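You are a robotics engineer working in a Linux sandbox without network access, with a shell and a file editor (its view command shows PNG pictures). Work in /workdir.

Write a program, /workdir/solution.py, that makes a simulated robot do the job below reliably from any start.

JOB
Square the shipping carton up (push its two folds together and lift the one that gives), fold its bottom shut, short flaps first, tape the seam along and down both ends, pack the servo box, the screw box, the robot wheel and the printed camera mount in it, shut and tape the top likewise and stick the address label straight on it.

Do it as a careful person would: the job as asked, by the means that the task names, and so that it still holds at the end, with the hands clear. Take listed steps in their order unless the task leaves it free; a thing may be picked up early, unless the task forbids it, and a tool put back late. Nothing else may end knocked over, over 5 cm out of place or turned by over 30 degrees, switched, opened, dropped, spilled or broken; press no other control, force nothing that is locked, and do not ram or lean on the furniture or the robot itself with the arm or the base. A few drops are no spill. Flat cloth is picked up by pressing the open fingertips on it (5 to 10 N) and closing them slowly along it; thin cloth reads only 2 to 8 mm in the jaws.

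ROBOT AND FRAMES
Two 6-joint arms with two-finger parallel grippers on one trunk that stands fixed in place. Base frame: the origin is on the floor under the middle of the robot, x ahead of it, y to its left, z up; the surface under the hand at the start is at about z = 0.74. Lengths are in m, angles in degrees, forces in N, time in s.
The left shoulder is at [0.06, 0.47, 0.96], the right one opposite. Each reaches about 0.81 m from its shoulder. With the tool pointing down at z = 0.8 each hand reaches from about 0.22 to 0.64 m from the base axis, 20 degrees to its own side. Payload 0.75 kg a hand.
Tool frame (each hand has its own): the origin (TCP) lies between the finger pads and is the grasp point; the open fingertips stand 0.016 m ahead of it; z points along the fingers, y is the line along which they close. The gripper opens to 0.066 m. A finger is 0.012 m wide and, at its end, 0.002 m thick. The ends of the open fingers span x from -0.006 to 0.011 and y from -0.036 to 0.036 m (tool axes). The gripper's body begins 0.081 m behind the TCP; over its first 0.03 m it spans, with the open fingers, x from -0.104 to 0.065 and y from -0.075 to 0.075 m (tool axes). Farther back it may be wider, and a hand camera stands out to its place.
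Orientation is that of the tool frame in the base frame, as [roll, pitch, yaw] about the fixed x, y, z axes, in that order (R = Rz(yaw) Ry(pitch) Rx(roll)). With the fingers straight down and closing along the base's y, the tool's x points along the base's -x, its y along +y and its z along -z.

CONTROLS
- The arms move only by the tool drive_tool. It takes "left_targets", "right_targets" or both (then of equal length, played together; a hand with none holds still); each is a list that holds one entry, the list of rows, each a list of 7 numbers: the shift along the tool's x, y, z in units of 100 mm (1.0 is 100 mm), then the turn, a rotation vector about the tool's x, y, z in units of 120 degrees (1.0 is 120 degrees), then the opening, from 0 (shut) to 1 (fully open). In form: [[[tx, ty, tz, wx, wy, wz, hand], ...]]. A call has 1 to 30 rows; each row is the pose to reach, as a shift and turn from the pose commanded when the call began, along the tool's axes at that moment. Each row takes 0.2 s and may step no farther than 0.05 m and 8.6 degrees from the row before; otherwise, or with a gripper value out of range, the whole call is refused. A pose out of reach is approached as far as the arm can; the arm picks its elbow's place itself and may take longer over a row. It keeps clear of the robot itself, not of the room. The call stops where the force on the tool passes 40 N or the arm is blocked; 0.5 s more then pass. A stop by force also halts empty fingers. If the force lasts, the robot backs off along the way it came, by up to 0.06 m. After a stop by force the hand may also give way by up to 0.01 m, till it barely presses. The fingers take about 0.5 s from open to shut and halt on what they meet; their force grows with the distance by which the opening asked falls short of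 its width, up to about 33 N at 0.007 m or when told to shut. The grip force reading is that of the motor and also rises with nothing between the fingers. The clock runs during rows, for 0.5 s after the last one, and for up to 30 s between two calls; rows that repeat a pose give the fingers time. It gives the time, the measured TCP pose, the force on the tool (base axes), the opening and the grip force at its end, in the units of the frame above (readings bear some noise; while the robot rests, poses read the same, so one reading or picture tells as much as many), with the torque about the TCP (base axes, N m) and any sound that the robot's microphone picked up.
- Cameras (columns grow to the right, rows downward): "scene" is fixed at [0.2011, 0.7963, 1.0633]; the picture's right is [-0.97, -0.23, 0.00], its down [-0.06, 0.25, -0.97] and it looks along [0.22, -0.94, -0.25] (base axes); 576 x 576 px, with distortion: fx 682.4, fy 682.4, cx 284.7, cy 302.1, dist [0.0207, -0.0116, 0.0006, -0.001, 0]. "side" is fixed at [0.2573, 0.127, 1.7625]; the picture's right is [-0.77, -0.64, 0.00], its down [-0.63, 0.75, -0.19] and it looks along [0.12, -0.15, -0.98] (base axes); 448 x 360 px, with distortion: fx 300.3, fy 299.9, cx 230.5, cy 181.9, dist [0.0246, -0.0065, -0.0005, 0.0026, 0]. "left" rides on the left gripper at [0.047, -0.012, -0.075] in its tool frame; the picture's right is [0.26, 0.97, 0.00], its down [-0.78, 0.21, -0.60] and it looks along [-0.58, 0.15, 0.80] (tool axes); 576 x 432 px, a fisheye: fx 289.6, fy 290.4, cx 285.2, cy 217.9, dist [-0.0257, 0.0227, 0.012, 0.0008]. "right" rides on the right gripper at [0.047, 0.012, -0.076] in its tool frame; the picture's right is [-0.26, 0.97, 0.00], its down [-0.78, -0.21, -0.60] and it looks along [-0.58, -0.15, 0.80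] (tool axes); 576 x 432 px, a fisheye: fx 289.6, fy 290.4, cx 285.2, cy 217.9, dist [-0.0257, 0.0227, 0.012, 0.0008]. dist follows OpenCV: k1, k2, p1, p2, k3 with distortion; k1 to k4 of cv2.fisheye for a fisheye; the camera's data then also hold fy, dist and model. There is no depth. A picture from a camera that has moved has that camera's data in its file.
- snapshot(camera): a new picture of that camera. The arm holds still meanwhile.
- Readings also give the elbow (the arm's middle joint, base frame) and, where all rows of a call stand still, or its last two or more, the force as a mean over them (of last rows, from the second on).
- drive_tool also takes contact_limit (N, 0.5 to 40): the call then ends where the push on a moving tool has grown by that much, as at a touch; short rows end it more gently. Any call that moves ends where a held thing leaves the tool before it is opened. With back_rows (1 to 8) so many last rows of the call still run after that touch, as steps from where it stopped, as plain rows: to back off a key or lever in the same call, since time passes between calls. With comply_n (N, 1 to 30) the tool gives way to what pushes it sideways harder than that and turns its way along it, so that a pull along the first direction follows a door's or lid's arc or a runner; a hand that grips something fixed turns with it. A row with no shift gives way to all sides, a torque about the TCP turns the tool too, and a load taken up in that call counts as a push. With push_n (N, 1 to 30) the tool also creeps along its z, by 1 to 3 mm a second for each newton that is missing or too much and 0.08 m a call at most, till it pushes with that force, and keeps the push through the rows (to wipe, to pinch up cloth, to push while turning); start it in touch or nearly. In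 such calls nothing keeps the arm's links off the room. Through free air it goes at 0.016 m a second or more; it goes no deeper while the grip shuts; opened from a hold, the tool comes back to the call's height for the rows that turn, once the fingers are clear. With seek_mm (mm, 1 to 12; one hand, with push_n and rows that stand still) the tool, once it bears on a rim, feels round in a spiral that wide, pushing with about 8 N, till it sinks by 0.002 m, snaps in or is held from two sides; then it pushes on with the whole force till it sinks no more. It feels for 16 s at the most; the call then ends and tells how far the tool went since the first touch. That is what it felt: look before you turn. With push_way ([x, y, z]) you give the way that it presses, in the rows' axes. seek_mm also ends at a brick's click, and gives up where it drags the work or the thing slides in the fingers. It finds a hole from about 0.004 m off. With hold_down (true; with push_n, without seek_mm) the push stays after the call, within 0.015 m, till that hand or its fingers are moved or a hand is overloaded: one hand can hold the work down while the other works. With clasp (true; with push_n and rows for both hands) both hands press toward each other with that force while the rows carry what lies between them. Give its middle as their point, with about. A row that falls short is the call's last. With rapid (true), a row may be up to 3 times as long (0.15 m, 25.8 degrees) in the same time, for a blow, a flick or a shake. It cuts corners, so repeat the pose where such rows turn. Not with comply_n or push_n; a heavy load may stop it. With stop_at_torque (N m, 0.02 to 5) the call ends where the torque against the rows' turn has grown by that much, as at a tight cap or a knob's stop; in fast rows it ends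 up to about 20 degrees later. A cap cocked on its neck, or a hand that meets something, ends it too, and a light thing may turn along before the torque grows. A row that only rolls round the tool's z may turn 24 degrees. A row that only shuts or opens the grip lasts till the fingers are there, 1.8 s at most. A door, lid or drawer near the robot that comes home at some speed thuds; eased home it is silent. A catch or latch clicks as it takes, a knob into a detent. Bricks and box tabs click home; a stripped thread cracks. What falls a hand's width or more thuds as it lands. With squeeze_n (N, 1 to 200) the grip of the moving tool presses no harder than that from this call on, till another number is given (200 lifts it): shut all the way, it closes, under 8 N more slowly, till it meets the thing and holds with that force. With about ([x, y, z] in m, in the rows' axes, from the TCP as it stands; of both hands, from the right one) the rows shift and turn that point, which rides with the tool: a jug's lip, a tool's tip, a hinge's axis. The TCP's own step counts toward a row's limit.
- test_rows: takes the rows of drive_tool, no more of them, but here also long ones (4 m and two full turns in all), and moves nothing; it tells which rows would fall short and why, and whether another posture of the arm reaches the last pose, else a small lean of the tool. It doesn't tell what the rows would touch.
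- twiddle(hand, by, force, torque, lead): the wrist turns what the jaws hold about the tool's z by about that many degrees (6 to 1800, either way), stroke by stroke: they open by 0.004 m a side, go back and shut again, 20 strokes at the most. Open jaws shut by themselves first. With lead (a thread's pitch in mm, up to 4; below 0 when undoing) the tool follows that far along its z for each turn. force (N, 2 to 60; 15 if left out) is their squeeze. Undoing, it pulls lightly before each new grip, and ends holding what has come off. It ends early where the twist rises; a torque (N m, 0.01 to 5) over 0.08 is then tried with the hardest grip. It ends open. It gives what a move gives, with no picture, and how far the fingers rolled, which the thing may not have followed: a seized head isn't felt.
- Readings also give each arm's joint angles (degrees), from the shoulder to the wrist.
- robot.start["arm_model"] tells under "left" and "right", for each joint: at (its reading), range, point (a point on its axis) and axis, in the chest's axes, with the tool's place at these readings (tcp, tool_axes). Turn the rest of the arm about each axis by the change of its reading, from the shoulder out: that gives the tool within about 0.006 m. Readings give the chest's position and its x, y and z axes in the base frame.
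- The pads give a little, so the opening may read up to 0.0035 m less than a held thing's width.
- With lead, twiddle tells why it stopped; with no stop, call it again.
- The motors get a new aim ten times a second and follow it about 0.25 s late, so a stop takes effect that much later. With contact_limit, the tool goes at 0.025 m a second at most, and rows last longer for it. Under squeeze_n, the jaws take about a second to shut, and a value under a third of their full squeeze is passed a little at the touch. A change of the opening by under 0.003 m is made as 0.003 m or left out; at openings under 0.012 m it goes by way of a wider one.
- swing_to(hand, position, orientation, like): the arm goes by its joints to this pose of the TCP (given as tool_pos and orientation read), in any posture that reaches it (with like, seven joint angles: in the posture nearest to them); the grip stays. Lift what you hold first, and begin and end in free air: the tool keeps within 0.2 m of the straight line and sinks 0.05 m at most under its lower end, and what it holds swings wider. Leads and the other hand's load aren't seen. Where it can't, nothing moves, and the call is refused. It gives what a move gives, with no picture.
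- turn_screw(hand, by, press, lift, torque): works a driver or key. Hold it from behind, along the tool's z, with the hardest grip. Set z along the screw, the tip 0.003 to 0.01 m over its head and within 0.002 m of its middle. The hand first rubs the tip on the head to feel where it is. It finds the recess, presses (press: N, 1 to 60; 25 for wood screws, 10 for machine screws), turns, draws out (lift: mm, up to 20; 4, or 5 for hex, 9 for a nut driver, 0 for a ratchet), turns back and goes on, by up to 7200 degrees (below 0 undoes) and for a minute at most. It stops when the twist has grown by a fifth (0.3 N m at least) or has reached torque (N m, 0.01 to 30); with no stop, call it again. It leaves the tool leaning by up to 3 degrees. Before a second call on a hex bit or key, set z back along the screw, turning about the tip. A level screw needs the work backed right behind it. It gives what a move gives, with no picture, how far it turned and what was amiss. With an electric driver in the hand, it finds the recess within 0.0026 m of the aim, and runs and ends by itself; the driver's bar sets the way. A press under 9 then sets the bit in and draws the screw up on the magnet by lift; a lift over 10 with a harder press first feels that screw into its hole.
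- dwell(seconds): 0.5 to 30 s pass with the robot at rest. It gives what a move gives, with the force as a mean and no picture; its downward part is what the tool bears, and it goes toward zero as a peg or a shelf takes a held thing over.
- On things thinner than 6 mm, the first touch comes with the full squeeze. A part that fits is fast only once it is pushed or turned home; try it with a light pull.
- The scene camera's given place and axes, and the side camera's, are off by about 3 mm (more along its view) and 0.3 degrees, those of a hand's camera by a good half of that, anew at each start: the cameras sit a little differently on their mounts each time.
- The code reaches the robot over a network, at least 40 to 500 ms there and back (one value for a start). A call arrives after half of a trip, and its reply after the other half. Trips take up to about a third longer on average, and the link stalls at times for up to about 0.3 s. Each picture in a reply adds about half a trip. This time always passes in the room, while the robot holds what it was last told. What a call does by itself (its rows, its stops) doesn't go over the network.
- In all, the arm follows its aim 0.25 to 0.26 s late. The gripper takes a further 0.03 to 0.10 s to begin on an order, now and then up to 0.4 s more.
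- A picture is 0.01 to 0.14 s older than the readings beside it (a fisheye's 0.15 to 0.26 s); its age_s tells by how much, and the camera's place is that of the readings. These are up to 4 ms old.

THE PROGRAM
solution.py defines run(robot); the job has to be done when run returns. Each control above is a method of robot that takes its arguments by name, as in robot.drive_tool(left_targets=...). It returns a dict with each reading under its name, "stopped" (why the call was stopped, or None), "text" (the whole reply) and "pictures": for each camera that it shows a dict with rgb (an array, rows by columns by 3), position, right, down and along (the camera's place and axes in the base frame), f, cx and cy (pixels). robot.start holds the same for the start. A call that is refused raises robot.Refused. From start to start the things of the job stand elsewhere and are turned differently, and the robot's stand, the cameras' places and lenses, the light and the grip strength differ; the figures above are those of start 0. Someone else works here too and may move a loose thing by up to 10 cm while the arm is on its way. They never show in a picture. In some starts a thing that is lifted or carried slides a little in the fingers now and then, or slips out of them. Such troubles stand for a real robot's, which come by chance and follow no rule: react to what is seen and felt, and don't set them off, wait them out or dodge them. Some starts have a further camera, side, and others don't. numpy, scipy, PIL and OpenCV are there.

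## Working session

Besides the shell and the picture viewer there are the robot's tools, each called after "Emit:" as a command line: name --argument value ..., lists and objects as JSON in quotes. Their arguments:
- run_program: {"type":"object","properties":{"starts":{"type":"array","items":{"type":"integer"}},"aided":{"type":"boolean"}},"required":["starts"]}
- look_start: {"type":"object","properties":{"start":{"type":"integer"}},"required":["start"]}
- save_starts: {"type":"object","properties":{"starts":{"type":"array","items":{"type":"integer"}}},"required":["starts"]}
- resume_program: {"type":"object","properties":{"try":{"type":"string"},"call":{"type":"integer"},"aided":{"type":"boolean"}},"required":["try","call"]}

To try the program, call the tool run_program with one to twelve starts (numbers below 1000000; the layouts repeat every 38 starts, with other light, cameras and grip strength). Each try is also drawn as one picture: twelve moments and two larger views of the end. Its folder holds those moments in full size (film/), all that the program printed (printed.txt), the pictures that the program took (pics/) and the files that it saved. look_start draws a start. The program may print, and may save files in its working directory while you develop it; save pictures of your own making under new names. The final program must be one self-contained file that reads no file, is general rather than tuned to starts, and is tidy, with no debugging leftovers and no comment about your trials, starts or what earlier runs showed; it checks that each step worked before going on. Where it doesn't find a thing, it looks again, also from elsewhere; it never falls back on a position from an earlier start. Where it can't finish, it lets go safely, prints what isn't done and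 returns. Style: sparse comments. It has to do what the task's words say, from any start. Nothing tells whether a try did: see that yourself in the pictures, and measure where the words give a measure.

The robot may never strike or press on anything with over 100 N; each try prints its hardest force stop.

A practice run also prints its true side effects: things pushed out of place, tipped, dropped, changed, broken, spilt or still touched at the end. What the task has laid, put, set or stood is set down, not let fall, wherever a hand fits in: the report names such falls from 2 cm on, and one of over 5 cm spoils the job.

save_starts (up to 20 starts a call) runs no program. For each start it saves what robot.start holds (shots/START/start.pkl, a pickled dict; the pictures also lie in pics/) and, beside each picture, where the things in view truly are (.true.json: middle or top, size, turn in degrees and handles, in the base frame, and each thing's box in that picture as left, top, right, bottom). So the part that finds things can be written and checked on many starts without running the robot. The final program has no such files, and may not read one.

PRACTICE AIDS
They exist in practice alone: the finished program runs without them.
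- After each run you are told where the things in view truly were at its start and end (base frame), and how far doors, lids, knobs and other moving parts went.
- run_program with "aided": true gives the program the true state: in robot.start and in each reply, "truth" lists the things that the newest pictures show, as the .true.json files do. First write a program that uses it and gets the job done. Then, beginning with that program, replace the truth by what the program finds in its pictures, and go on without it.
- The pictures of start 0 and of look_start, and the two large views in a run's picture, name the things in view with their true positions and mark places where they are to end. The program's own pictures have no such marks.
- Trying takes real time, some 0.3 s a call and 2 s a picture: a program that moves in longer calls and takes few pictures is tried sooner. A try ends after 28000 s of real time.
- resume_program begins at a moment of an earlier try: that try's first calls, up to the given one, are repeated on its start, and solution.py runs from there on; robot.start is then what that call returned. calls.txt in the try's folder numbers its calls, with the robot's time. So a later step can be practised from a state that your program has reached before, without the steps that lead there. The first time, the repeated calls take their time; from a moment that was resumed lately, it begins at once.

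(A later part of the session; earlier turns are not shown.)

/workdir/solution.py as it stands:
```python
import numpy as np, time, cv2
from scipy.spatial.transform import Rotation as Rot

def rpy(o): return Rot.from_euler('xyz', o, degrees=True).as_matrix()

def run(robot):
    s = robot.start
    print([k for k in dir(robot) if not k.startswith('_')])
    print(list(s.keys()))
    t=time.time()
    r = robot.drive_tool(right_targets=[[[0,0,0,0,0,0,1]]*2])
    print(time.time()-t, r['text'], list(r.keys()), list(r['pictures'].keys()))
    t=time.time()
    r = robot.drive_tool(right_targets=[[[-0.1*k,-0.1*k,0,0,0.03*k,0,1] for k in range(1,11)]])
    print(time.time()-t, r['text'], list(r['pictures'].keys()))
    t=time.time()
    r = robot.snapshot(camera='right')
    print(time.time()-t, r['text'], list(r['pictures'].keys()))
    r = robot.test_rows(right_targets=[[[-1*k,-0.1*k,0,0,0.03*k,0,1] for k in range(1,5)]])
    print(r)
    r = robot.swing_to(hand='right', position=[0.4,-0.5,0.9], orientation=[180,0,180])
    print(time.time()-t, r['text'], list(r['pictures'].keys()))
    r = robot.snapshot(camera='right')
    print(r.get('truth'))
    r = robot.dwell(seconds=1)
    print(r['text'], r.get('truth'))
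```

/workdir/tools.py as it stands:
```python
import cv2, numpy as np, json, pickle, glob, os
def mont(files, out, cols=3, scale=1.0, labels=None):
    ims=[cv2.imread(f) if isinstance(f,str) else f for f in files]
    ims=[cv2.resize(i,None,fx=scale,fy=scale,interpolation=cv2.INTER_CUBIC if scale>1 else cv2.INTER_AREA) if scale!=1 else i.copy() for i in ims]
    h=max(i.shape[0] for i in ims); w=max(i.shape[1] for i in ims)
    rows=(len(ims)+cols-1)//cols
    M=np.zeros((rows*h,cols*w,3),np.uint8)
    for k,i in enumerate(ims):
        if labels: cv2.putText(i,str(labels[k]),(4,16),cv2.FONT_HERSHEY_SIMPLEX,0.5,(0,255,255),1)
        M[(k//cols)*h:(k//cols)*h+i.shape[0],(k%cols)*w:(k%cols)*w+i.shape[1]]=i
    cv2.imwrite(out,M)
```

View /workdir/v/a.png

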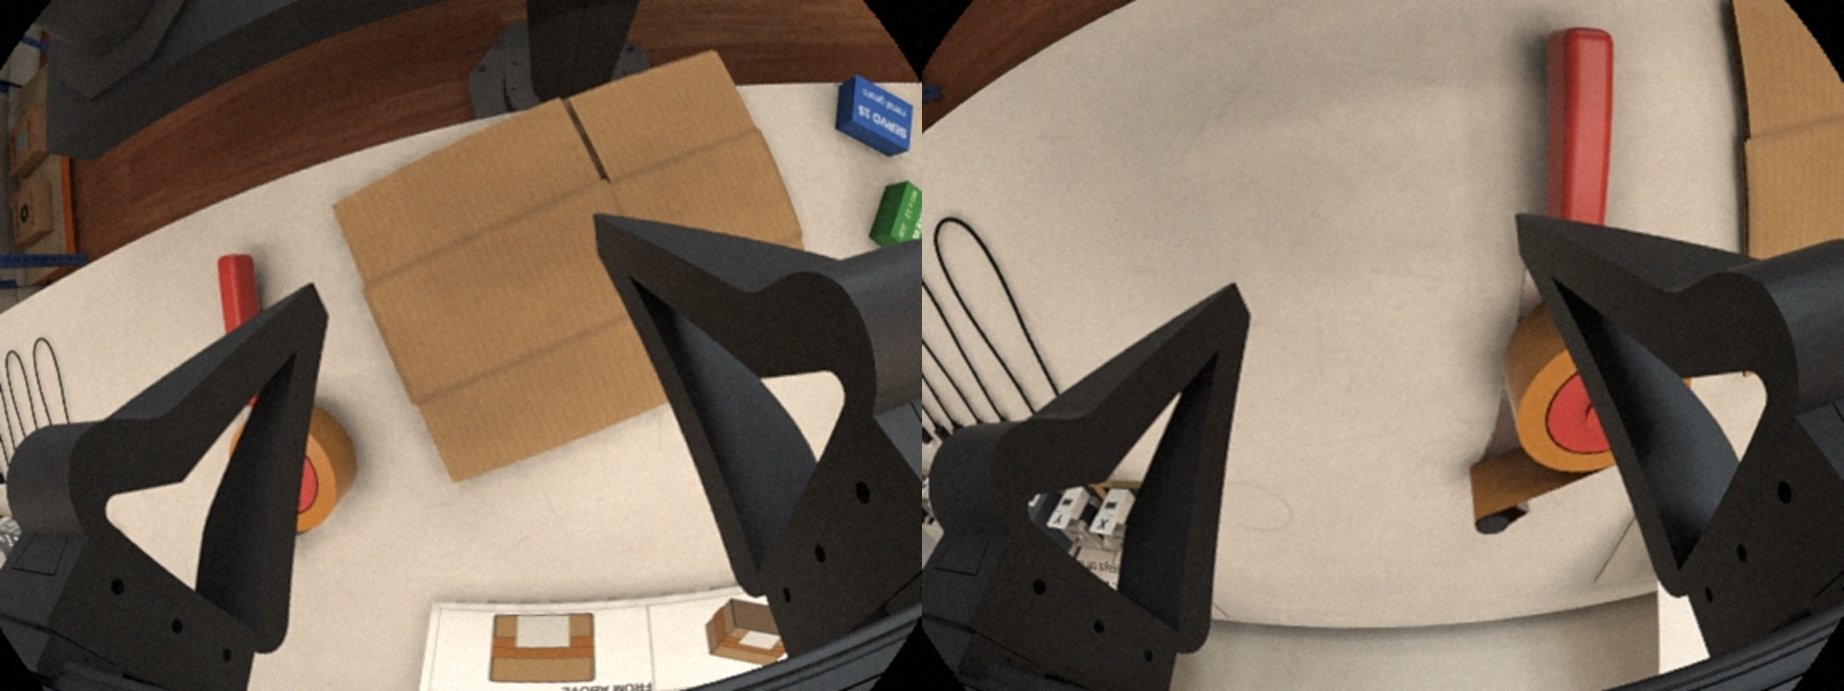

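```bash
cd /workdir; mkdir -p src; cat > src/kin.py <<'EOF'
import math
import time

import cv2
import numpy as np
from scipy.optimize import least_squares
from scipy.spatial.transform import Rotation as Rot

X, Y, Z = np.eye(3)
SIDE = {'left': 1.0, 'right': -1.0}
UPPER, FORE, HAND = 0.30594, 0.3, 0.2
Q_LOW = np.array([-175, -104, 2, -175, -105, -175.0])
Q_HIGH = np.array([175, 70, 178, 175, 126, 175.0])
MIRROR = np.diag([1.0, -1.0, 1.0])


def vec(*a):
    return np.array(a, float)


def unit(v):
    v = np.asarray(v, float)
    return v / np.linalg.norm(v)


def turn(axis, deg):
    return Rot.from_rotvec(unit(axis) * math.radians(deg)).as_matrix()


def heading(deg):
    return vec(math.cos(math.radians(deg)), math.sin(math.radians(deg)), 0)


def bearing(v):
    return math.degrees(math.atan2(v[1], v[0]))


def wrap(deg, period=360):
    return (deg + period / 2) % period - period / 2


def angle_between(Ra, Rb):
    return math.degrees(math.acos(np.clip((np.trace(Ra.T @ Rb) - 1) / 2, -1, 1)))


def frame(z, x=None, y=None):
    z = unit(z)
    if x is not None:
        x = unit(x - z * (z @ x))
        return np.column_stack([x, np.cross(z, x), z])
    y = unit(y - z * (z @ y))
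    return np.column_stack([np.cross(y, z), y, z])


def shoulder(hand):
    return vec(0.06, 0.47 * SIDE[hand], 0.96)


def _rx(a):
    c, s = math.cos(a), math.sin(a)
    return np.array([[1, 0, 0], [0, c, -s], [0, s, c]])


def _ry(a):
    c, s = math.cos(a), math.sin(a)
    return np.array([[c, 0, s], [0, 1, 0], [-s, 0, c]])


def _rz(a):
    c, s = math.cos(a), math.sin(a)
    return np.array([[c, -s, 0], [s, c, 0], [0, 0, 1]])


FLANGE = _ry(math.pi / 2)
CRANK = math.atan2(0.06, 0.3)


def forward(hand, q):
    """TCP, tool axes, elbow and wrist for six joint angles."""
    a = np.radians(q)
    R = _rz(a[0])
    elbow = R @ _ry(a[1] + CRANK) @ vec(0, 0, UPPER)
    R = R @ _ry(a[1] + a[2] - math.pi / 2)
    wrist = elbow + R[:, 0] * FORE
    R = R @ _rx(a[3]) @ _ry(a[4]) @ _rx(a[5]) @ FLANGE
    tcp = wrist + R[:, 2] * HAND
    if hand == 'left':
        tcp, elbow, wrist, R = MIRROR @ tcp, MIRROR @ elbow, MIRROR @ wrist, MIRROR @ R @ MIRROR
    s = shoulder(hand)
    return tcp + s, R, elbow + s, wrist + s


def inverse(hand, p, R):
    """Both elbow-up wrist postures for a pose, not checked against the limits."""
    p = p - shoulder(hand)
    if hand == 'left':
        p, R = MIRROR @ p, MIRROR @ R @ MIRROR
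    w = p - R[:, 2] * HAND
    r, d = math.hypot(w[0], w[1]), np.linalg.norm(w)
    if not 0.05 < d < UPPER + FORE - 1e-4:
        return []
    bend = math.acos((d * d - UPPER ** 2 - FORE ** 2) / (2 * UPPER * FORE))
    lean = math.atan2(r, w[2]) - math.atan2(FORE * math.sin(bend), UPPER + FORE * math.cos(bend))
    q = [math.atan2(w[1], w[0]), lean - CRANK, bend + CRANK]
    W = (_rz(q[0]) @ _ry(q[1] + q[2] - math.pi / 2)).T @ R @ FLANGE.T
    b = math.acos(np.clip(W[0, 0], -1, 1))
    a, c = math.atan2(W[1, 0], -W[2, 0]), math.atan2(W[0, 1], W[0, 2])
    return [np.degrees(q + [a, b, c]),
            np.degrees(q + [wrap(a + math.pi, 2 * math.pi), -b, wrap(c + math.pi, 2 * math.pi)])]


def margin(q):
    m = np.minimum(q - Q_LOW, Q_HIGH - q)
    m[2] = min(m[2], q[2] - 14)
    return m.min()


def follow(hand, q, p, R):
    """The posture for a pose that continues from q."""
    best = None
    for s in inverse(hand, p, R):
        s = q + wrap(s - q)
        if best is None or np.abs(s - q).sum() < np.abs(best - q).sum():
            best = s
    return best
EOF
python3 - <<'EOF'
import sys; sys.path.insert(0,'src')
from kin import *
import pickle
for i in (0,1,5):
    s=pickle.load(open(f'shots/{i}/start.pkl','rb'))
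    for h in SIDE:
        q=np.delete(s[h+'_joint angles'],2)
        p,R,e,w=forward(h,q)
        Rm=Rot.from_euler('xyz',s[h+'_orientation'],degrees=True).as_matrix()
        print(p-s[h+'_tool_pos'],angle_between(R,Rm),e-s[h+'_elbow'],inverse(h,p,R)[0].round(1))
p,R,e,w=forward('right',vec(31.7, 43.4, 36.8, 19.1, 125.4, 39.4)); print(p,Rot.from_matrix(R).as_euler('xyz',degrees=True))
EOF
```

```text
[ 1.60348235e-05 -2.06192067e-04 -2.61138243e-04] 0.12379242246093708 [ 6.01926226e-04 -3.48377956e-04 -1.62771332e-05] [51.4 14.3 84.9  0.  81.6 51.1]
[-4.36372399e-05  8.32155559e-04  4.37023334e-05] 0.1453693519146453 [-3.04982310e-04 -1.50972720e-05  3.53386202e-04] [51.4 13.7 84.7  0.1 82.3 51. ]
[ 2.75816807e-04 -5.31171277e-04  6.04346764e-05] 0.12688260565519993 [ 2.58143560e-04 -1.01267890e-04 -3.17448317e-05] [27.8  2.6 92.8  0.  85.5 27.6]
[ 0.00011369  0.00057664 -0.00021068] 0.14223278699561742 [0.00063454 0.00056755 0.00013421] [53.1 21.5 68.8  0.2 90.6 52.7]
[5.50098961e-04 1.03013072e-05 1.38403713e-04] 0.03525969142943948 [9.23760889e-05 6.24492594e-05 5.26548079e-04] [41.5 11.3 87.6 -0.1 82.  41.3]
[ 0.00016358  0.00015638 -0.00032132] 0.1148032456279004 [-0.00011067  0.00033663 -0.00027107] [59.8  8.  77.1  0.  95.8 59.5]
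[ 0.42112758 -0.18426421  1.01628659] [-179.65599625  -30.9485869   179.79124465]
```

Emit:
save_starts --starts '[38,39,40,41,42,43,44,45,75,1001,1002,1003,50001,50002]'

```text
shots/38: start.pkl, pics/000_scene.true.json, pics/000_right.true.json, pics/000_left.true.json, pics/000_side.true.json
shots/39: start.pkl, pics/000_scene.true.json, pics/000_right.true.json, pics/000_left.true.json, pics/000_side.true.json
shots/40: start.pkl, pics/000_scene.true.json, pics/000_right.true.json, pics/000_left.true.json, pics/000_side.true.json
shots/41: start.pkl, pics/000_scene.true.json, pics/000_right.true.json, pics/000_left.true.json, pics/000_side.true.json
shots/42: start.pkl, pics/000_scene.true.json, pics/000_right.true.json, pics/000_left.true.json, pics/000_side.true.json
shots/43: start.pkl, pics/000_scene.true.json, pics/000_right.true.json, pics/000_left.true.json, pics/000_side.true.json
shots/44: start.pkl, pics/000_scene.true.json, pics/000_right.true.json, pics/000_left.true.json, pics/000_side.true.json
shots/45: start.pkl, pics/000_scene.true.json, pics/000_right.true.json, pics/000_left.true.json, pics/000_side.true.json
shots/75: start.pkl, pics/000_scene.true.json, pics/000_right.true.json, pics/000_left.true.json, pics/000_side.true.json
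shots/1001: start.pkl, pics/000_scene.true.json, pics/000_right.true.json, pics/000_left.true.json, pics/000_side.true.json
shots/1002: start.pkl, pics/000_scene.true.json, pics/000_right.true.json, pics/000_left.true.json, pics/000_side.true.json
shots/1003: start.pkl, pics/000_scene.true.json, pics/000_right.true.json, pics/000_left.true.json, pics/000_side.true.json
shots/50001: start.pkl, pics/000_scene.true.json, pics/000_right.true.json, pics/000_left.true.json, pics/000_side.true.json
shots/50002: start.pkl, pics/000_scene.true.json, pics/000_right.true.json, pics/000_left.true.json, pics/000_side.true.json
```

```bash
cd /workdir; cat > src/bot.py <<'EOF'


class Failed(Exception):
    pass


def between(a, b, t):
    """Pose (p, R, opening) part of the way from a to b."""
    step = Rot.from_matrix(a[1].T @ b[1]).as_rotvec()
    return a[0] + (b[0] - a[0]) * t, a[1] @ Rot.from_rotvec(step * t).as_matrix(), a[2] + (b[2] - a[2]) * t


class Arms:
    """Keeps the commanded poses and turns base-frame waypoints into rows."""

    def __init__(self, robot):
        self.robot = robot
        self.last = dict(robot.start)
        self.cmd = {h: self.pose(h) + (min(1.0, self.gap(h) / 0.066),) for h in SIDE}

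    def take(self, reply):
        self.last.update({k: v for k, v in reply.items() if k != 'pictures'})
        return reply

    def pose(self, hand):
        R = Rot.from_euler('xyz', self.last[hand + '_orientation'], degrees=True).as_matrix()
        return np.array(self.last[hand + '_tool_pos'], float), R

    def gap(self, hand):
        return self.last[hand + '_finger_gap']

    def joints(self, hand):
        return np.delete(np.array(self.last[hand + '_joint angles'], float), 2)

    def force(self, hand):
        return np.array(self.last[hand + '_ft_force'], float)

    def full(self, hand, way):
        out, now = [], self.cmd[hand]
        for w in way:
            w = tuple(w) + (None,) * (3 - len(w))
            now = tuple(old if new is None else new for old, new in zip(now, w))
            out.append(now)
        return out

    def move(self, step=0.04, spin=8.0, **kw):
        ways = {h: self.full(h, kw.pop(h)) for h in SIDE if h in kw}
        rows = {h: [] for h in ways}
        prev = {h: self.cmd[h] for h in ways}
        for k in range(max(len(w) for w in ways.values())):
            goal = {h: w[min(k, len(w) - 1)] for h, w in ways.items()}
            n = max(max(np.linalg.norm(goal[h][0] - prev[h][0]) / step,
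                        angle_between(goal[h][1], prev[h][1]) / spin) for h in ways)
            n = max(1, math.ceil(n - 1e-6))
            for h in ways:
                rows[h] += [between(prev[h], goal[h], (i + 1) / n) for i in range(n)]
            prev = goal
        total = len(next(iter(rows.values())))
        calls = math.ceil(total / 30)
        size = math.ceil(total / calls)
        for i in range(0, total, size):
            reply = self.drive({h: r[i:i + size] for h, r in rows.items()}, **kw)
            if reply['stopped']:
                break
        return reply

    def drive(self, rows, **kw):
        args = {}
        for h, poses in rows.items():
            p0, R0, _ = self.cmd[h]
            args[h + '_targets'] = [[
                [*map(float, R0.T @ (p - p0) * 10),
                 *map(float, np.degrees(Rot.from_matrix(R0.T @ R).as_rotvec()) / 120), float(np.clip(g, 0, 1))]
                for p, R, g in poses]]
        reply = self.take(self.robot.drive_tool(**args, **kw))
        for h, poses in rows.items():
            self.cmd[h] = poses[-1]
            if reply['stopped'] or h + ' hand out of reach' in reply['text']:
                self.cmd[h] = self.pose(h) + (poses[-1][2],)
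        return reply

    def swing(self, hand, p, R, like=None):
        args = dict(hand=hand, position=[float(v) for v in p],
                    orientation=[float(v) for v in Rot.from_matrix(R).as_euler('xyz', degrees=True)])
        if like is not None:
            args['like'] = [float(v) for v in np.insert(like, 2, 0)]
        reply = self.take(self.robot.swing_to(**args))
        self.cmd[hand] = (np.array(p, float), R, self.cmd[hand][2])
        return reply

    def grip(self, hand, opening, **kw):
        return self.move(**{hand: [(None, None, opening)] * 2}, **kw)

    def look(self, camera):
        return self.take(self.robot.snapshot(camera=camera))['pictures'][camera]
EOF
cat > src/dbg.py <<'EOF'


np.set_printoptions(precision=4, suppress=True, linewidth=200)
DOWN = frame(-Z, x=-X)


def truth(A, cams=()):
    for c in cams:
        A.look(c)
    return {t['name'].replace('shipping carton ', ''): t for t in A.last.get('truth', [])}


def extra(reply):
    keep = []
    for l in reply['text'].split('\n'):
        if not l.startswith(('left_', 'right_', 'chest', 'time_s')) and 'joints allow' not in l:
            keep.append(l)
    return keep


def show(A, tag='', reply=None, hands=('left', 'right')):
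    s = '[%s] t=%.1f' % (tag, A.last['time_s'])
    for h in hands:
        p, R = A.pose(h)
        s += '\n   %s p=%s lag=%s dR=%.1f F=%s gap=%.4f q=%s' % (h[0], p, ((A.cmd[h][0] - p) * 1000).round(1), angle_between(R, A.cmd[h][1]), A.force(h), A.gap(h), A.joints(h))
    if reply is not None and extra(reply):
        s += '\n   ' + ' | '.join(extra(reply))
    print(s)


def carton_state(A, cams=()):
    T = truth(A, cams)
    c = T.get('shipping carton')
    s = 'carton %s yaw %s tilt %s ' % (c['centre'], c.get('yaw'), c.get('tilt')) if c else ''
    s += ' '.join('%s=%.0f' % (''.join(w[0] for w in k.split()), t['now']) for k, t in sorted(T.items()) if 'now' in t)
    print('   ', s)
    return T
EOF
cat > mk.sh <<'EOF'
#!/bin/bash
# mk.sh file... : builds solution.py from src parts
cd /workdir; cat "$@" > solution.py; python3 -m py_compile solution.py
EOF
chmod +x mk.sh
mkdir -p exp; cat > exp/e1.py <<'EOF'


def cam_pose(hand, eye, target, up=Z):
    """tool pose which puts the hand camera at eye looking at target"""
    s = -SIDE[hand]
    Rc = np.column_stack([unit(vec(-0.26*s, 0.97, 0)), unit(vec(-0.78, -0.21*s, -0.6)), unit(vec(-0.58, -0.15*s, 0.8))])
    Rc = Rot.from_matrix(Rc).as_matrix()
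    W = frame(target - eye, y=up)
    R = W @ Rc.T
    return eye - R @ vec(0.047, 0.012*s, -0.076), R


def goto(A, h, p, R):
    sols = [q for q in inverse(h, p, R) if margin(q) > 0]
    if not sols:
        print('no ik', p, inverse(h, p, R)); return False
    q = min(sols, key=lambda q: np.abs(q - A.joints(h)).sum())
    try:
        r = A.swing(h, p, R, q); show(A, 'swing', r, [h])
    except A.robot.Refused as e:
        print('refused', e); return False
    return True


def run(robot):
    A = Arms(robot)
    A.grip('right', 0.0)
    G = vec(0.53, -0.40, 0.77)
    for p, R in [((0.45, -0.2, 0.95), frame(vec(1, 0, -0.9), x=-Z)), ((0.5, -0.15, 0.95), frame(vec(1, 0.1, -0.9), x=-Z))]:
        if goto(A, 'right', np.array(p), R): A.look('right')
    A.grip('right', 1.0)
    for p, R in [((0.5, -0.15, 0.95), frame(vec(1, 0.1, -1.2), x=-Z)),
                 ((0.52, -0.40, 0.9), DOWN), ((0.57, -0.40, 0.85), DOWN), ((0.46, -0.40, 0.86), DOWN),
                 ((0.55, -0.48, 0.83), frame(vec(0, 0.5, -1), x=-Y)), ((0.48, -0.47, 0.83), frame(vec(0, 0.5, -1), x=-Y)),
                 ((0.5, -0.4, 0.92), DOWN),
                 ((0.55, -0.33, 0.85), frame(vec(0.2, -0.3, -1), x=Y)), ((0.6, -0.4, 0.85), frame(vec(0.2, 0, -1), x=X-0.3*Y))]:
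        if goto(A, 'right', np.array(p), R): A.look('right')
    print(truth(A)['red tape gun'])
EOF
./mk.sh src/kin.py src/bot.py src/dbg.py exp/e1.py
```

```text
(no output)
```

Emit:
run_program --starts '[1]' --aided true

```text
start 1: the program ran to its end; ended at 27 s after 24 calls; force stops 0; side effects: none; picture: runs/005_start1/film.png
truly, at the start (base frame, m): shipping carton middle [0.392, -0.043, 0.742], turned -77.0 degrees; servo box middle [0.318, 0.176, 0.754], turned -115.0 degrees; shipping carton inside top [0.349, -0.053, 0.818], turned -77.0 degrees; screw box middle [0.414, 0.184, 0.756], turned -37.0 degrees; robot wheel middle [0.418, 0.288, 0.751], turned 68.0 degrees; printed camera mount middle [0.33, 0.297, 0.757], turned 37.0 degrees; address label middle [0.592, 0.253, 0.815], turned -87.0 degrees; shipping carton left bottom flap middle [0.303, -0.032, 0.748], turned to 0.0 degrees (shut 90.0, open 0.0); shipping carton front bottom flap middle [0.305, -0.062, 0.742], turned to 0.0 degrees (shut 90.0, open 0.0); shipping carton left wall middle [0.385, -0.013, 0.748], turned to 2.0 degrees (shut 90.0, open 0.0); shipping carton back bottom flap middle [0.339, -0.208, 0.751], turned to 0.0 degrees (shut 90.0, open 0.0); shipping carton back wall middle [0.425, -0.189, 0.751], turned to 178.0 degrees (shut 90.0, open 0.0); shipping carton right bottom flap middle [0.349, -0.237, 0.744], turned to -0.0 degrees (shut 90.0, open 0.0); shipping carton left top flap middle [0.468, 0.005, 0.748], turned to 0.0 degrees (shut 90.0, open 0.0); shipping carton front top flap middle [0.479, -0.023, 0.742], turned to 0.0 degrees (shut 90.0, open 0.0); shipping carton back top flap middle [0.512, -0.169, 0.751], turned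 to 0.0 degrees (shut 90.0, open 0.0)
truly, at the end (base frame, m): shipping carton middle [0.392, -0.043, 0.742], turned -77.0 degrees; servo box middle [0.318, 0.176, 0.754], turned -115.0 degrees; shipping carton inside top [0.349, -0.053, 0.818], turned -77.0 degrees; screw box middle [0.414, 0.184, 0.756], turned -37.0 degrees; robot wheel middle [0.418, 0.288, 0.751], turned 68.0 degrees; printed camera mount middle [0.33, 0.297, 0.757], turned 37.0 degrees; address label middle [0.592, 0.253, 0.815], turned -87.0 degrees; red tape gun middle [0.498, -0.405, 0.769], turned -5.0 degrees; shipping carton right top flap middle [0.515, -0.199, 0.744], turned to -0.0 degrees (shut 90.0, open 0.0); shipping carton back top flap middle [0.512, -0.169, 0.751], turned to 0.0 degrees (shut 90.0, open 0.0); shipping carton right wall middle [0.432, -0.218, 0.744], turned to 2.0 degrees (shut 90.0, open 0.0); shipping carton back wall middle [0.425, -0.189, 0.751], turned to 178.0 degrees (shut 90.0, open 0.0); shipping carton right bottom flap middle [0.349, -0.237, 0.744], turned to -0.0 degrees (shut 90.0, open 0.0); shipping carton back bottom flap middle [0.339, -0.208, 0.751], turned to 0.0 degrees (shut 90.0, open 0.0); label feeder middle [0.618, 0.255, 0.777], turned -87.0 degrees; leaflet middle [0.825, -0.113, 0.873], turned -97.0 degrees
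truly, parts that move: shipping carton left bottom flap turns from 90 (shut) to 0 (open) degrees: 0 at the start, 0 to 0 on the way, 0 at the end; shipping carton front bottom flap turns from 90 (shut) to 0 (open) degrees: 0 at the start, 0 to 0 on the way, 0 at the end; shipping carton left wall turns from 90 (shut) to 0 (open) degrees: 2 at the start, 2 to 2 on the way, 2 at the end; shipping carton back bottom flap turns from 90 (shut) to 0 (open) degrees: 0 at the start, 0 to 0 on the way, 0 at the end; shipping carton back wall turns from 90 (shut) to 0 (open) degrees: 178 at the start, 178 to 178 on the way, 178 at the end; shipping carton right bottom flap turns from 90 (shut) to 0 (open) degrees: -0 at the start, -0 to -0 on the way, -0 at the end; shipping carton left top flap turns from 90 (shut) to 0 (open) degrees: 0 at the start, 0 to 0 on the way, 0 at the end; shipping carton front top flap turns from 90 (shut) to 0 (open) degrees: 0 at the start, 0 to 0 on the way, 0 at the end
[swing] t=3.4
   r p=[ 0.4488 -0.1999  0.9361] lag=[ 1.2 -0.1 13.9] dR=2.0 F=[ 6.4  7.  -1.8] gap=0.0000 q=[ 48.4  11.6 112.6 -61.1  39.4  91.9]
[swing] t=4.8
   r p=[ 0.4958 -0.1528  0.9422] lag=[4.2 2.8 7.8] dR=1.4 F=[-6.5 -6.   0.7] gap=0.0000 q=[ 46.5  19.9  98.8 -55.4  36.4  79.6]
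[swing] t=7.6
   r p=[ 0.4963 -0.1517  0.9411] lag=[3.7 1.7 8.9] dR=0.9 F=[-6.8 -6.2  0. ] gap=0.0656 q=[ 44.7  20.9  93.3 -38.6  40.3  62.9]
[swing] t=9.3
   r p=[ 0.5162 -0.4021  0.8932] lag=[3.8 2.1 6.8] dR=0.9 F=[-9.4 -1.9 -0.1] gap=0.0656 q=[ 8.6 26.  85.6 -0.2 69.3  8.6]
[swing] t=10.6
   r p=[ 0.5643 -0.4     0.8423] lag=[5.7 0.  7.7] dR=1.3 F=[-10.4  -0.9   1. ] gap=0.0656 q=[ 7.9 39.2 72.9 -0.1 69.2  7.7]
[swing] t=12.3
   r p=[ 0.457  -0.4019  0.8484] lag=[ 3.   1.9 11.6] dR=1.9 F=[ 8.3  1.1 -2.8] gap=0.0656 q=[  9.8  20.9 103.8   0.   57.2   9.7]
[swing] t=14.9
   r p=[ 0.545  -0.4794  0.8237] lag=[ 5.  -0.6  6.3] dR=1.3 F=[-9.7  2.8  1.2] gap=0.0656 q=[ -11.3   39.9   80.    27.4   69.2 -112.9]
[swing] t=16.5
   r p=[ 0.4758 -0.4679  0.8176] lag=[ 4.2 -2.1 12.4] dR=2.1 F=[ 8.5 -2.1 -4.3] gap=0.0656 q=[ -11.7   30.2  100.    29.6   61.3 -118.7]
[swing] t=19.2
   r p=[ 0.495  -0.4021  0.9025] lag=[ 5.   2.1 17.5] dR=2.6 F=[ 1.5 -0.3 -4.6] gap=0.0656 q=[ 8.8 22.8 89.1  0.2 70.8  8.8]
[swing] t=21.7
   r p=[ 0.5449 -0.3327  0.8438] lag=[5.1 2.7 6.2] dR=1.2 F=[-8.3 -2.9  1. ] gap=0.0656 q=[ 23.3  35.8  81.2 -21.7  62.1 124.7]
[swing] t=26.3
   r p=[ 0.5952 -0.3995  0.842 ] lag=[ 4.8 -0.5  8. ] dR=1.2 F=[-10.5  -1.3  -0.2] gap=0.0656 q=[   8.1   37.7   76.3   -2.    55.9 -154.2]
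{'name': 'red tape gun', 'centre': [0.498, -0.405, 0.769], 'size': [0.307, 0.125, 0.058], 'yaw': -5.0, 'tilt': 0, 'foot_top_z': [0.74, 0.798], 'handles': [[0.403, -0.415, 0.769]]}
```

```bash
cd /workdir; python3 -c "
from tools import *
f=sorted(glob.glob('runs/005_start1/pics/*_right.png'))[1:]
print(f)
mont([cv2.rotate(cv2.imread(x),cv2.ROTATE_180) for x in f[:3]],'v/a.png',2,1.5)
mont(f[3:],'v/b.png',3,1.1)
"
```

```text
['runs/005_start1/pics/003_right.png', 'runs/005_start1/pics/005_right.png', 'runs/005_start1/pics/009_right.png', 'runs/005_start1/pics/011_right.png', 'runs/005_start1/pics/013_right.png', 'runs/005_start1/pics/016_right.png', 'runs/005_start1/pics/018_right.png', 'runs/005_start1/pics/020_right.png', 'runs/005_start1/pics/023_right.png', 'runs/005_start1/pics/025_right.png', 'runs/005_start1/pics/028_right.png']
```

View /workdir/v/a.png

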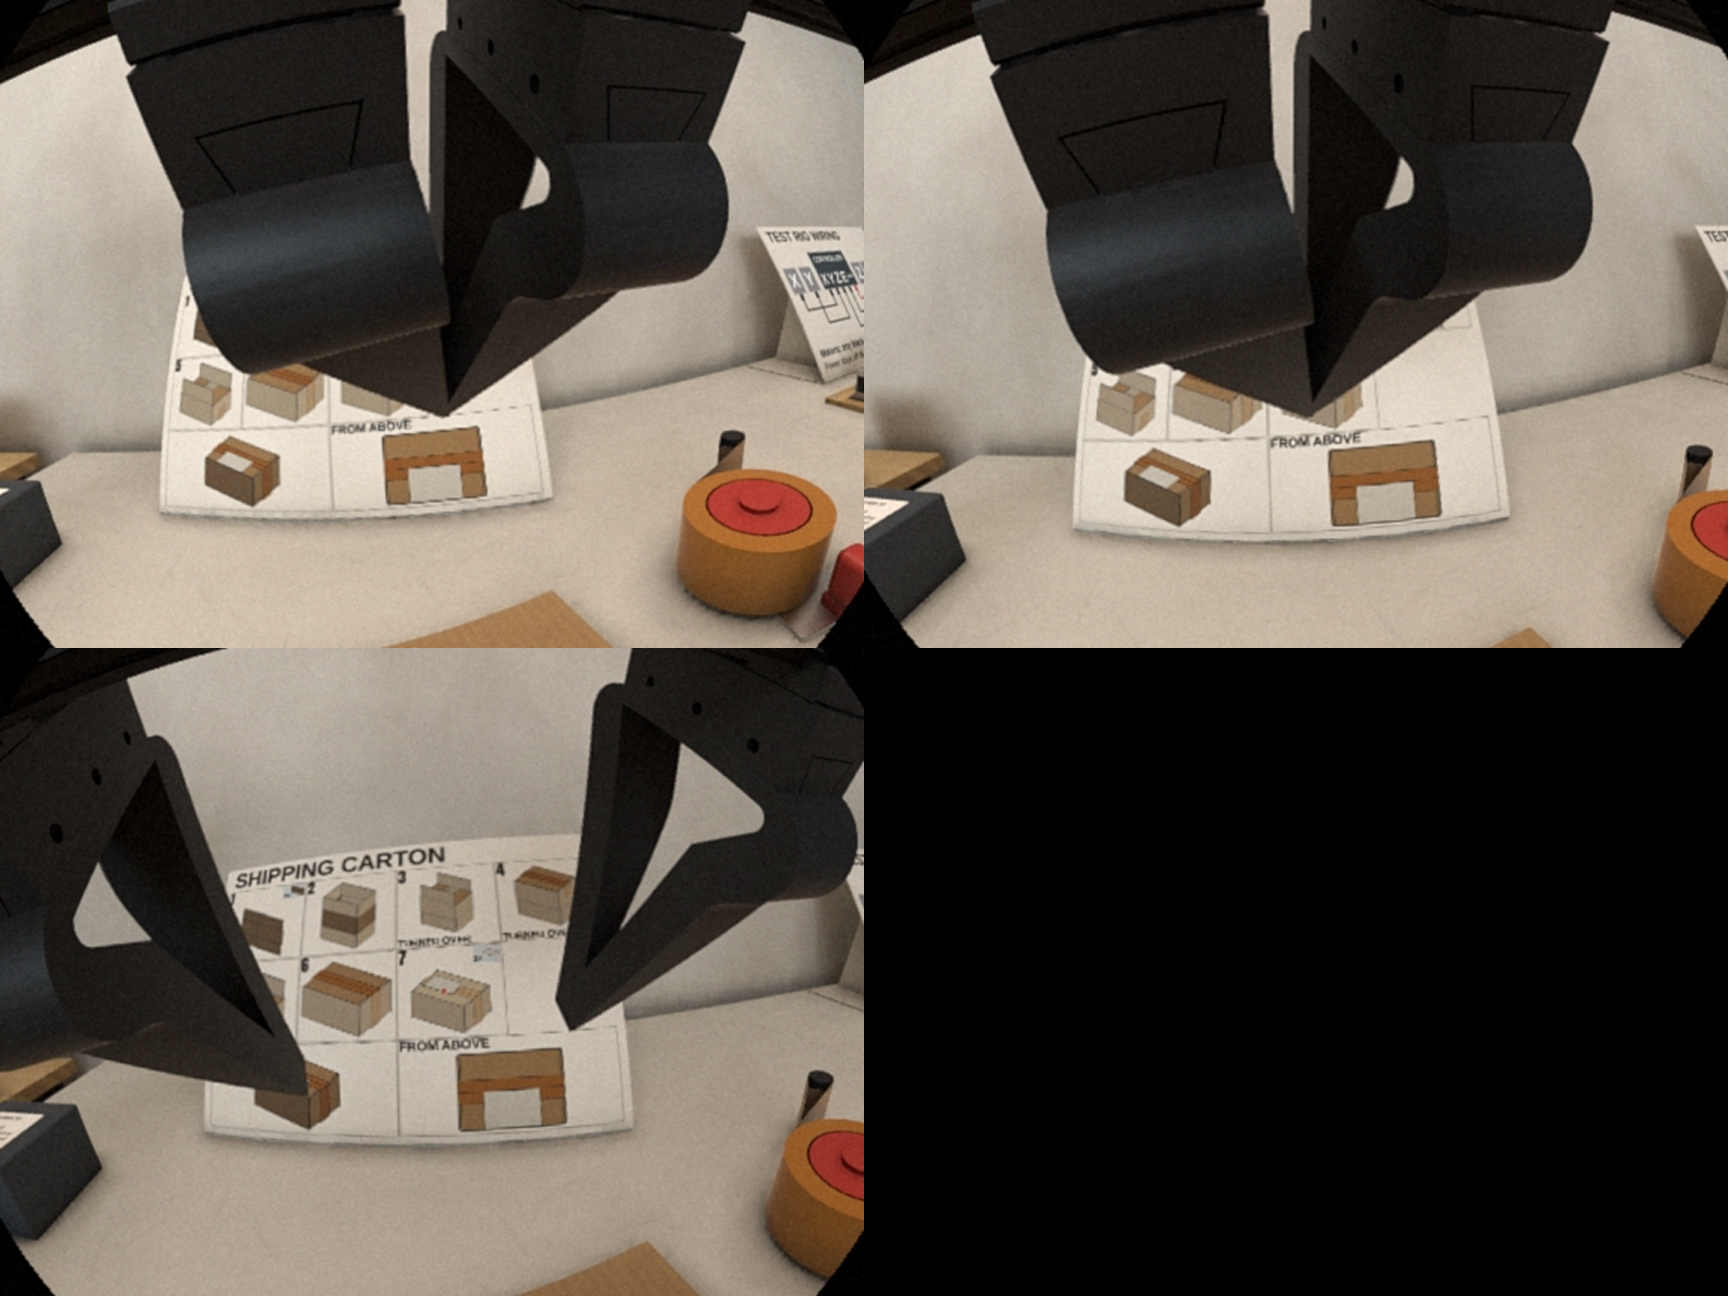

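View /workdir/v/b.png

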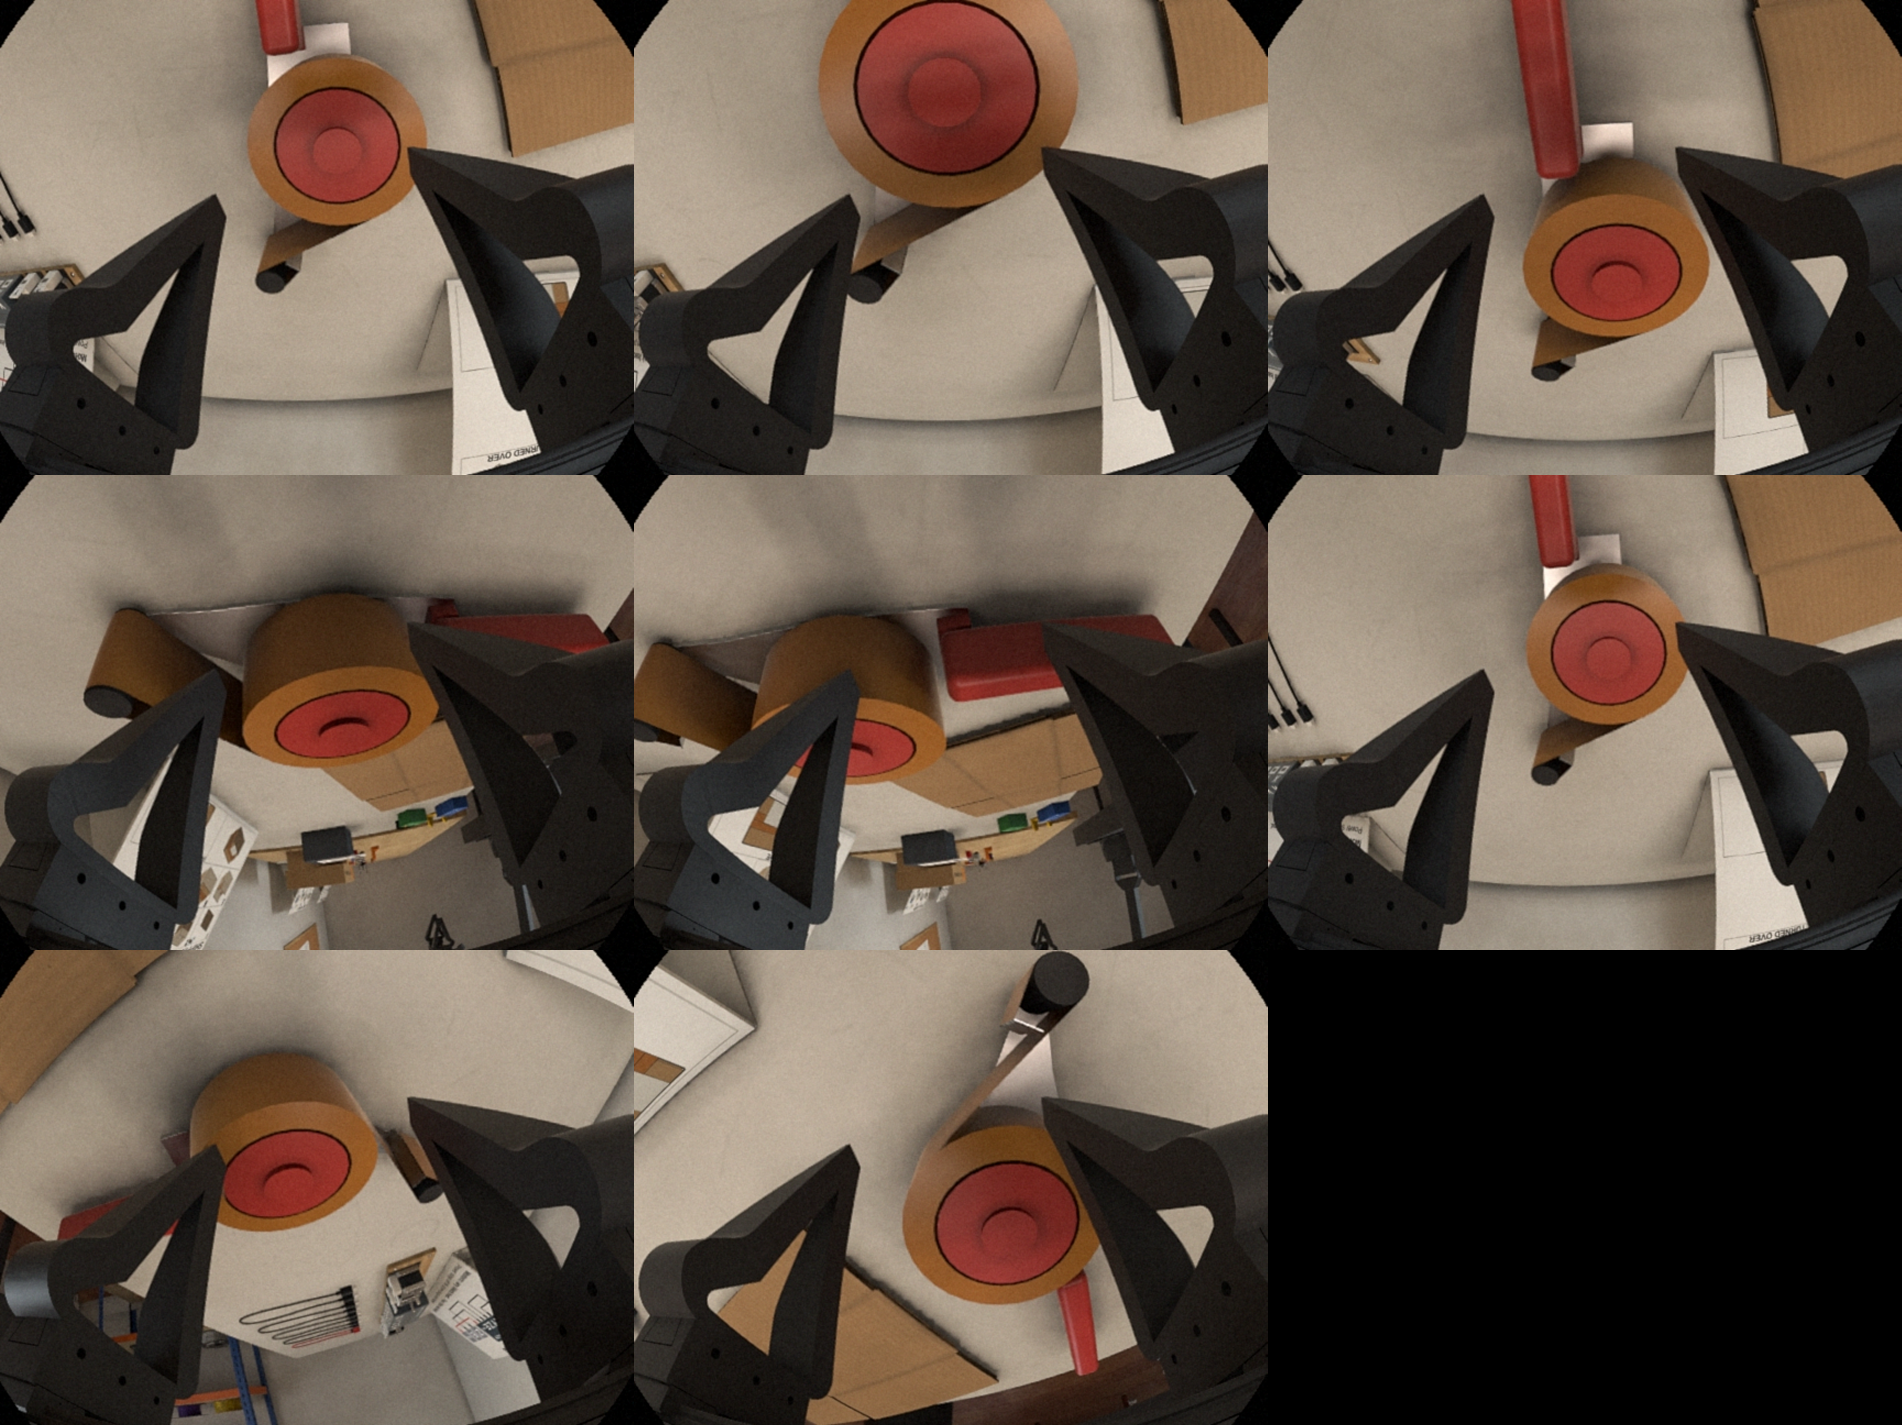

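```bash
cd /workdir; python3 -c "
from tools import *
d='runs/005_start1/pics/'
def cr(n,x,y,s=70):
    i=cv2.imread(d+n+'_right.png'); i=cv2.copyMakeBorder(i,100,100,100,100,0); x+=100;y+=100
    i=i[y-s:y+s,x-s:x+s]; i=(255*(i/255.)**0.7).astype(np.uint8)
    return cv2.resize(i,(600,600),interpolation=cv2.INTER_CUBIC)
mont([cr('028',365,55),cr('013',225,235),cr('011',265,230),cr('025',370,195),cr('018',130,170,90),cr('016',262,310)],'v/a.png',3,1)
"
```

```text
(no output)
```

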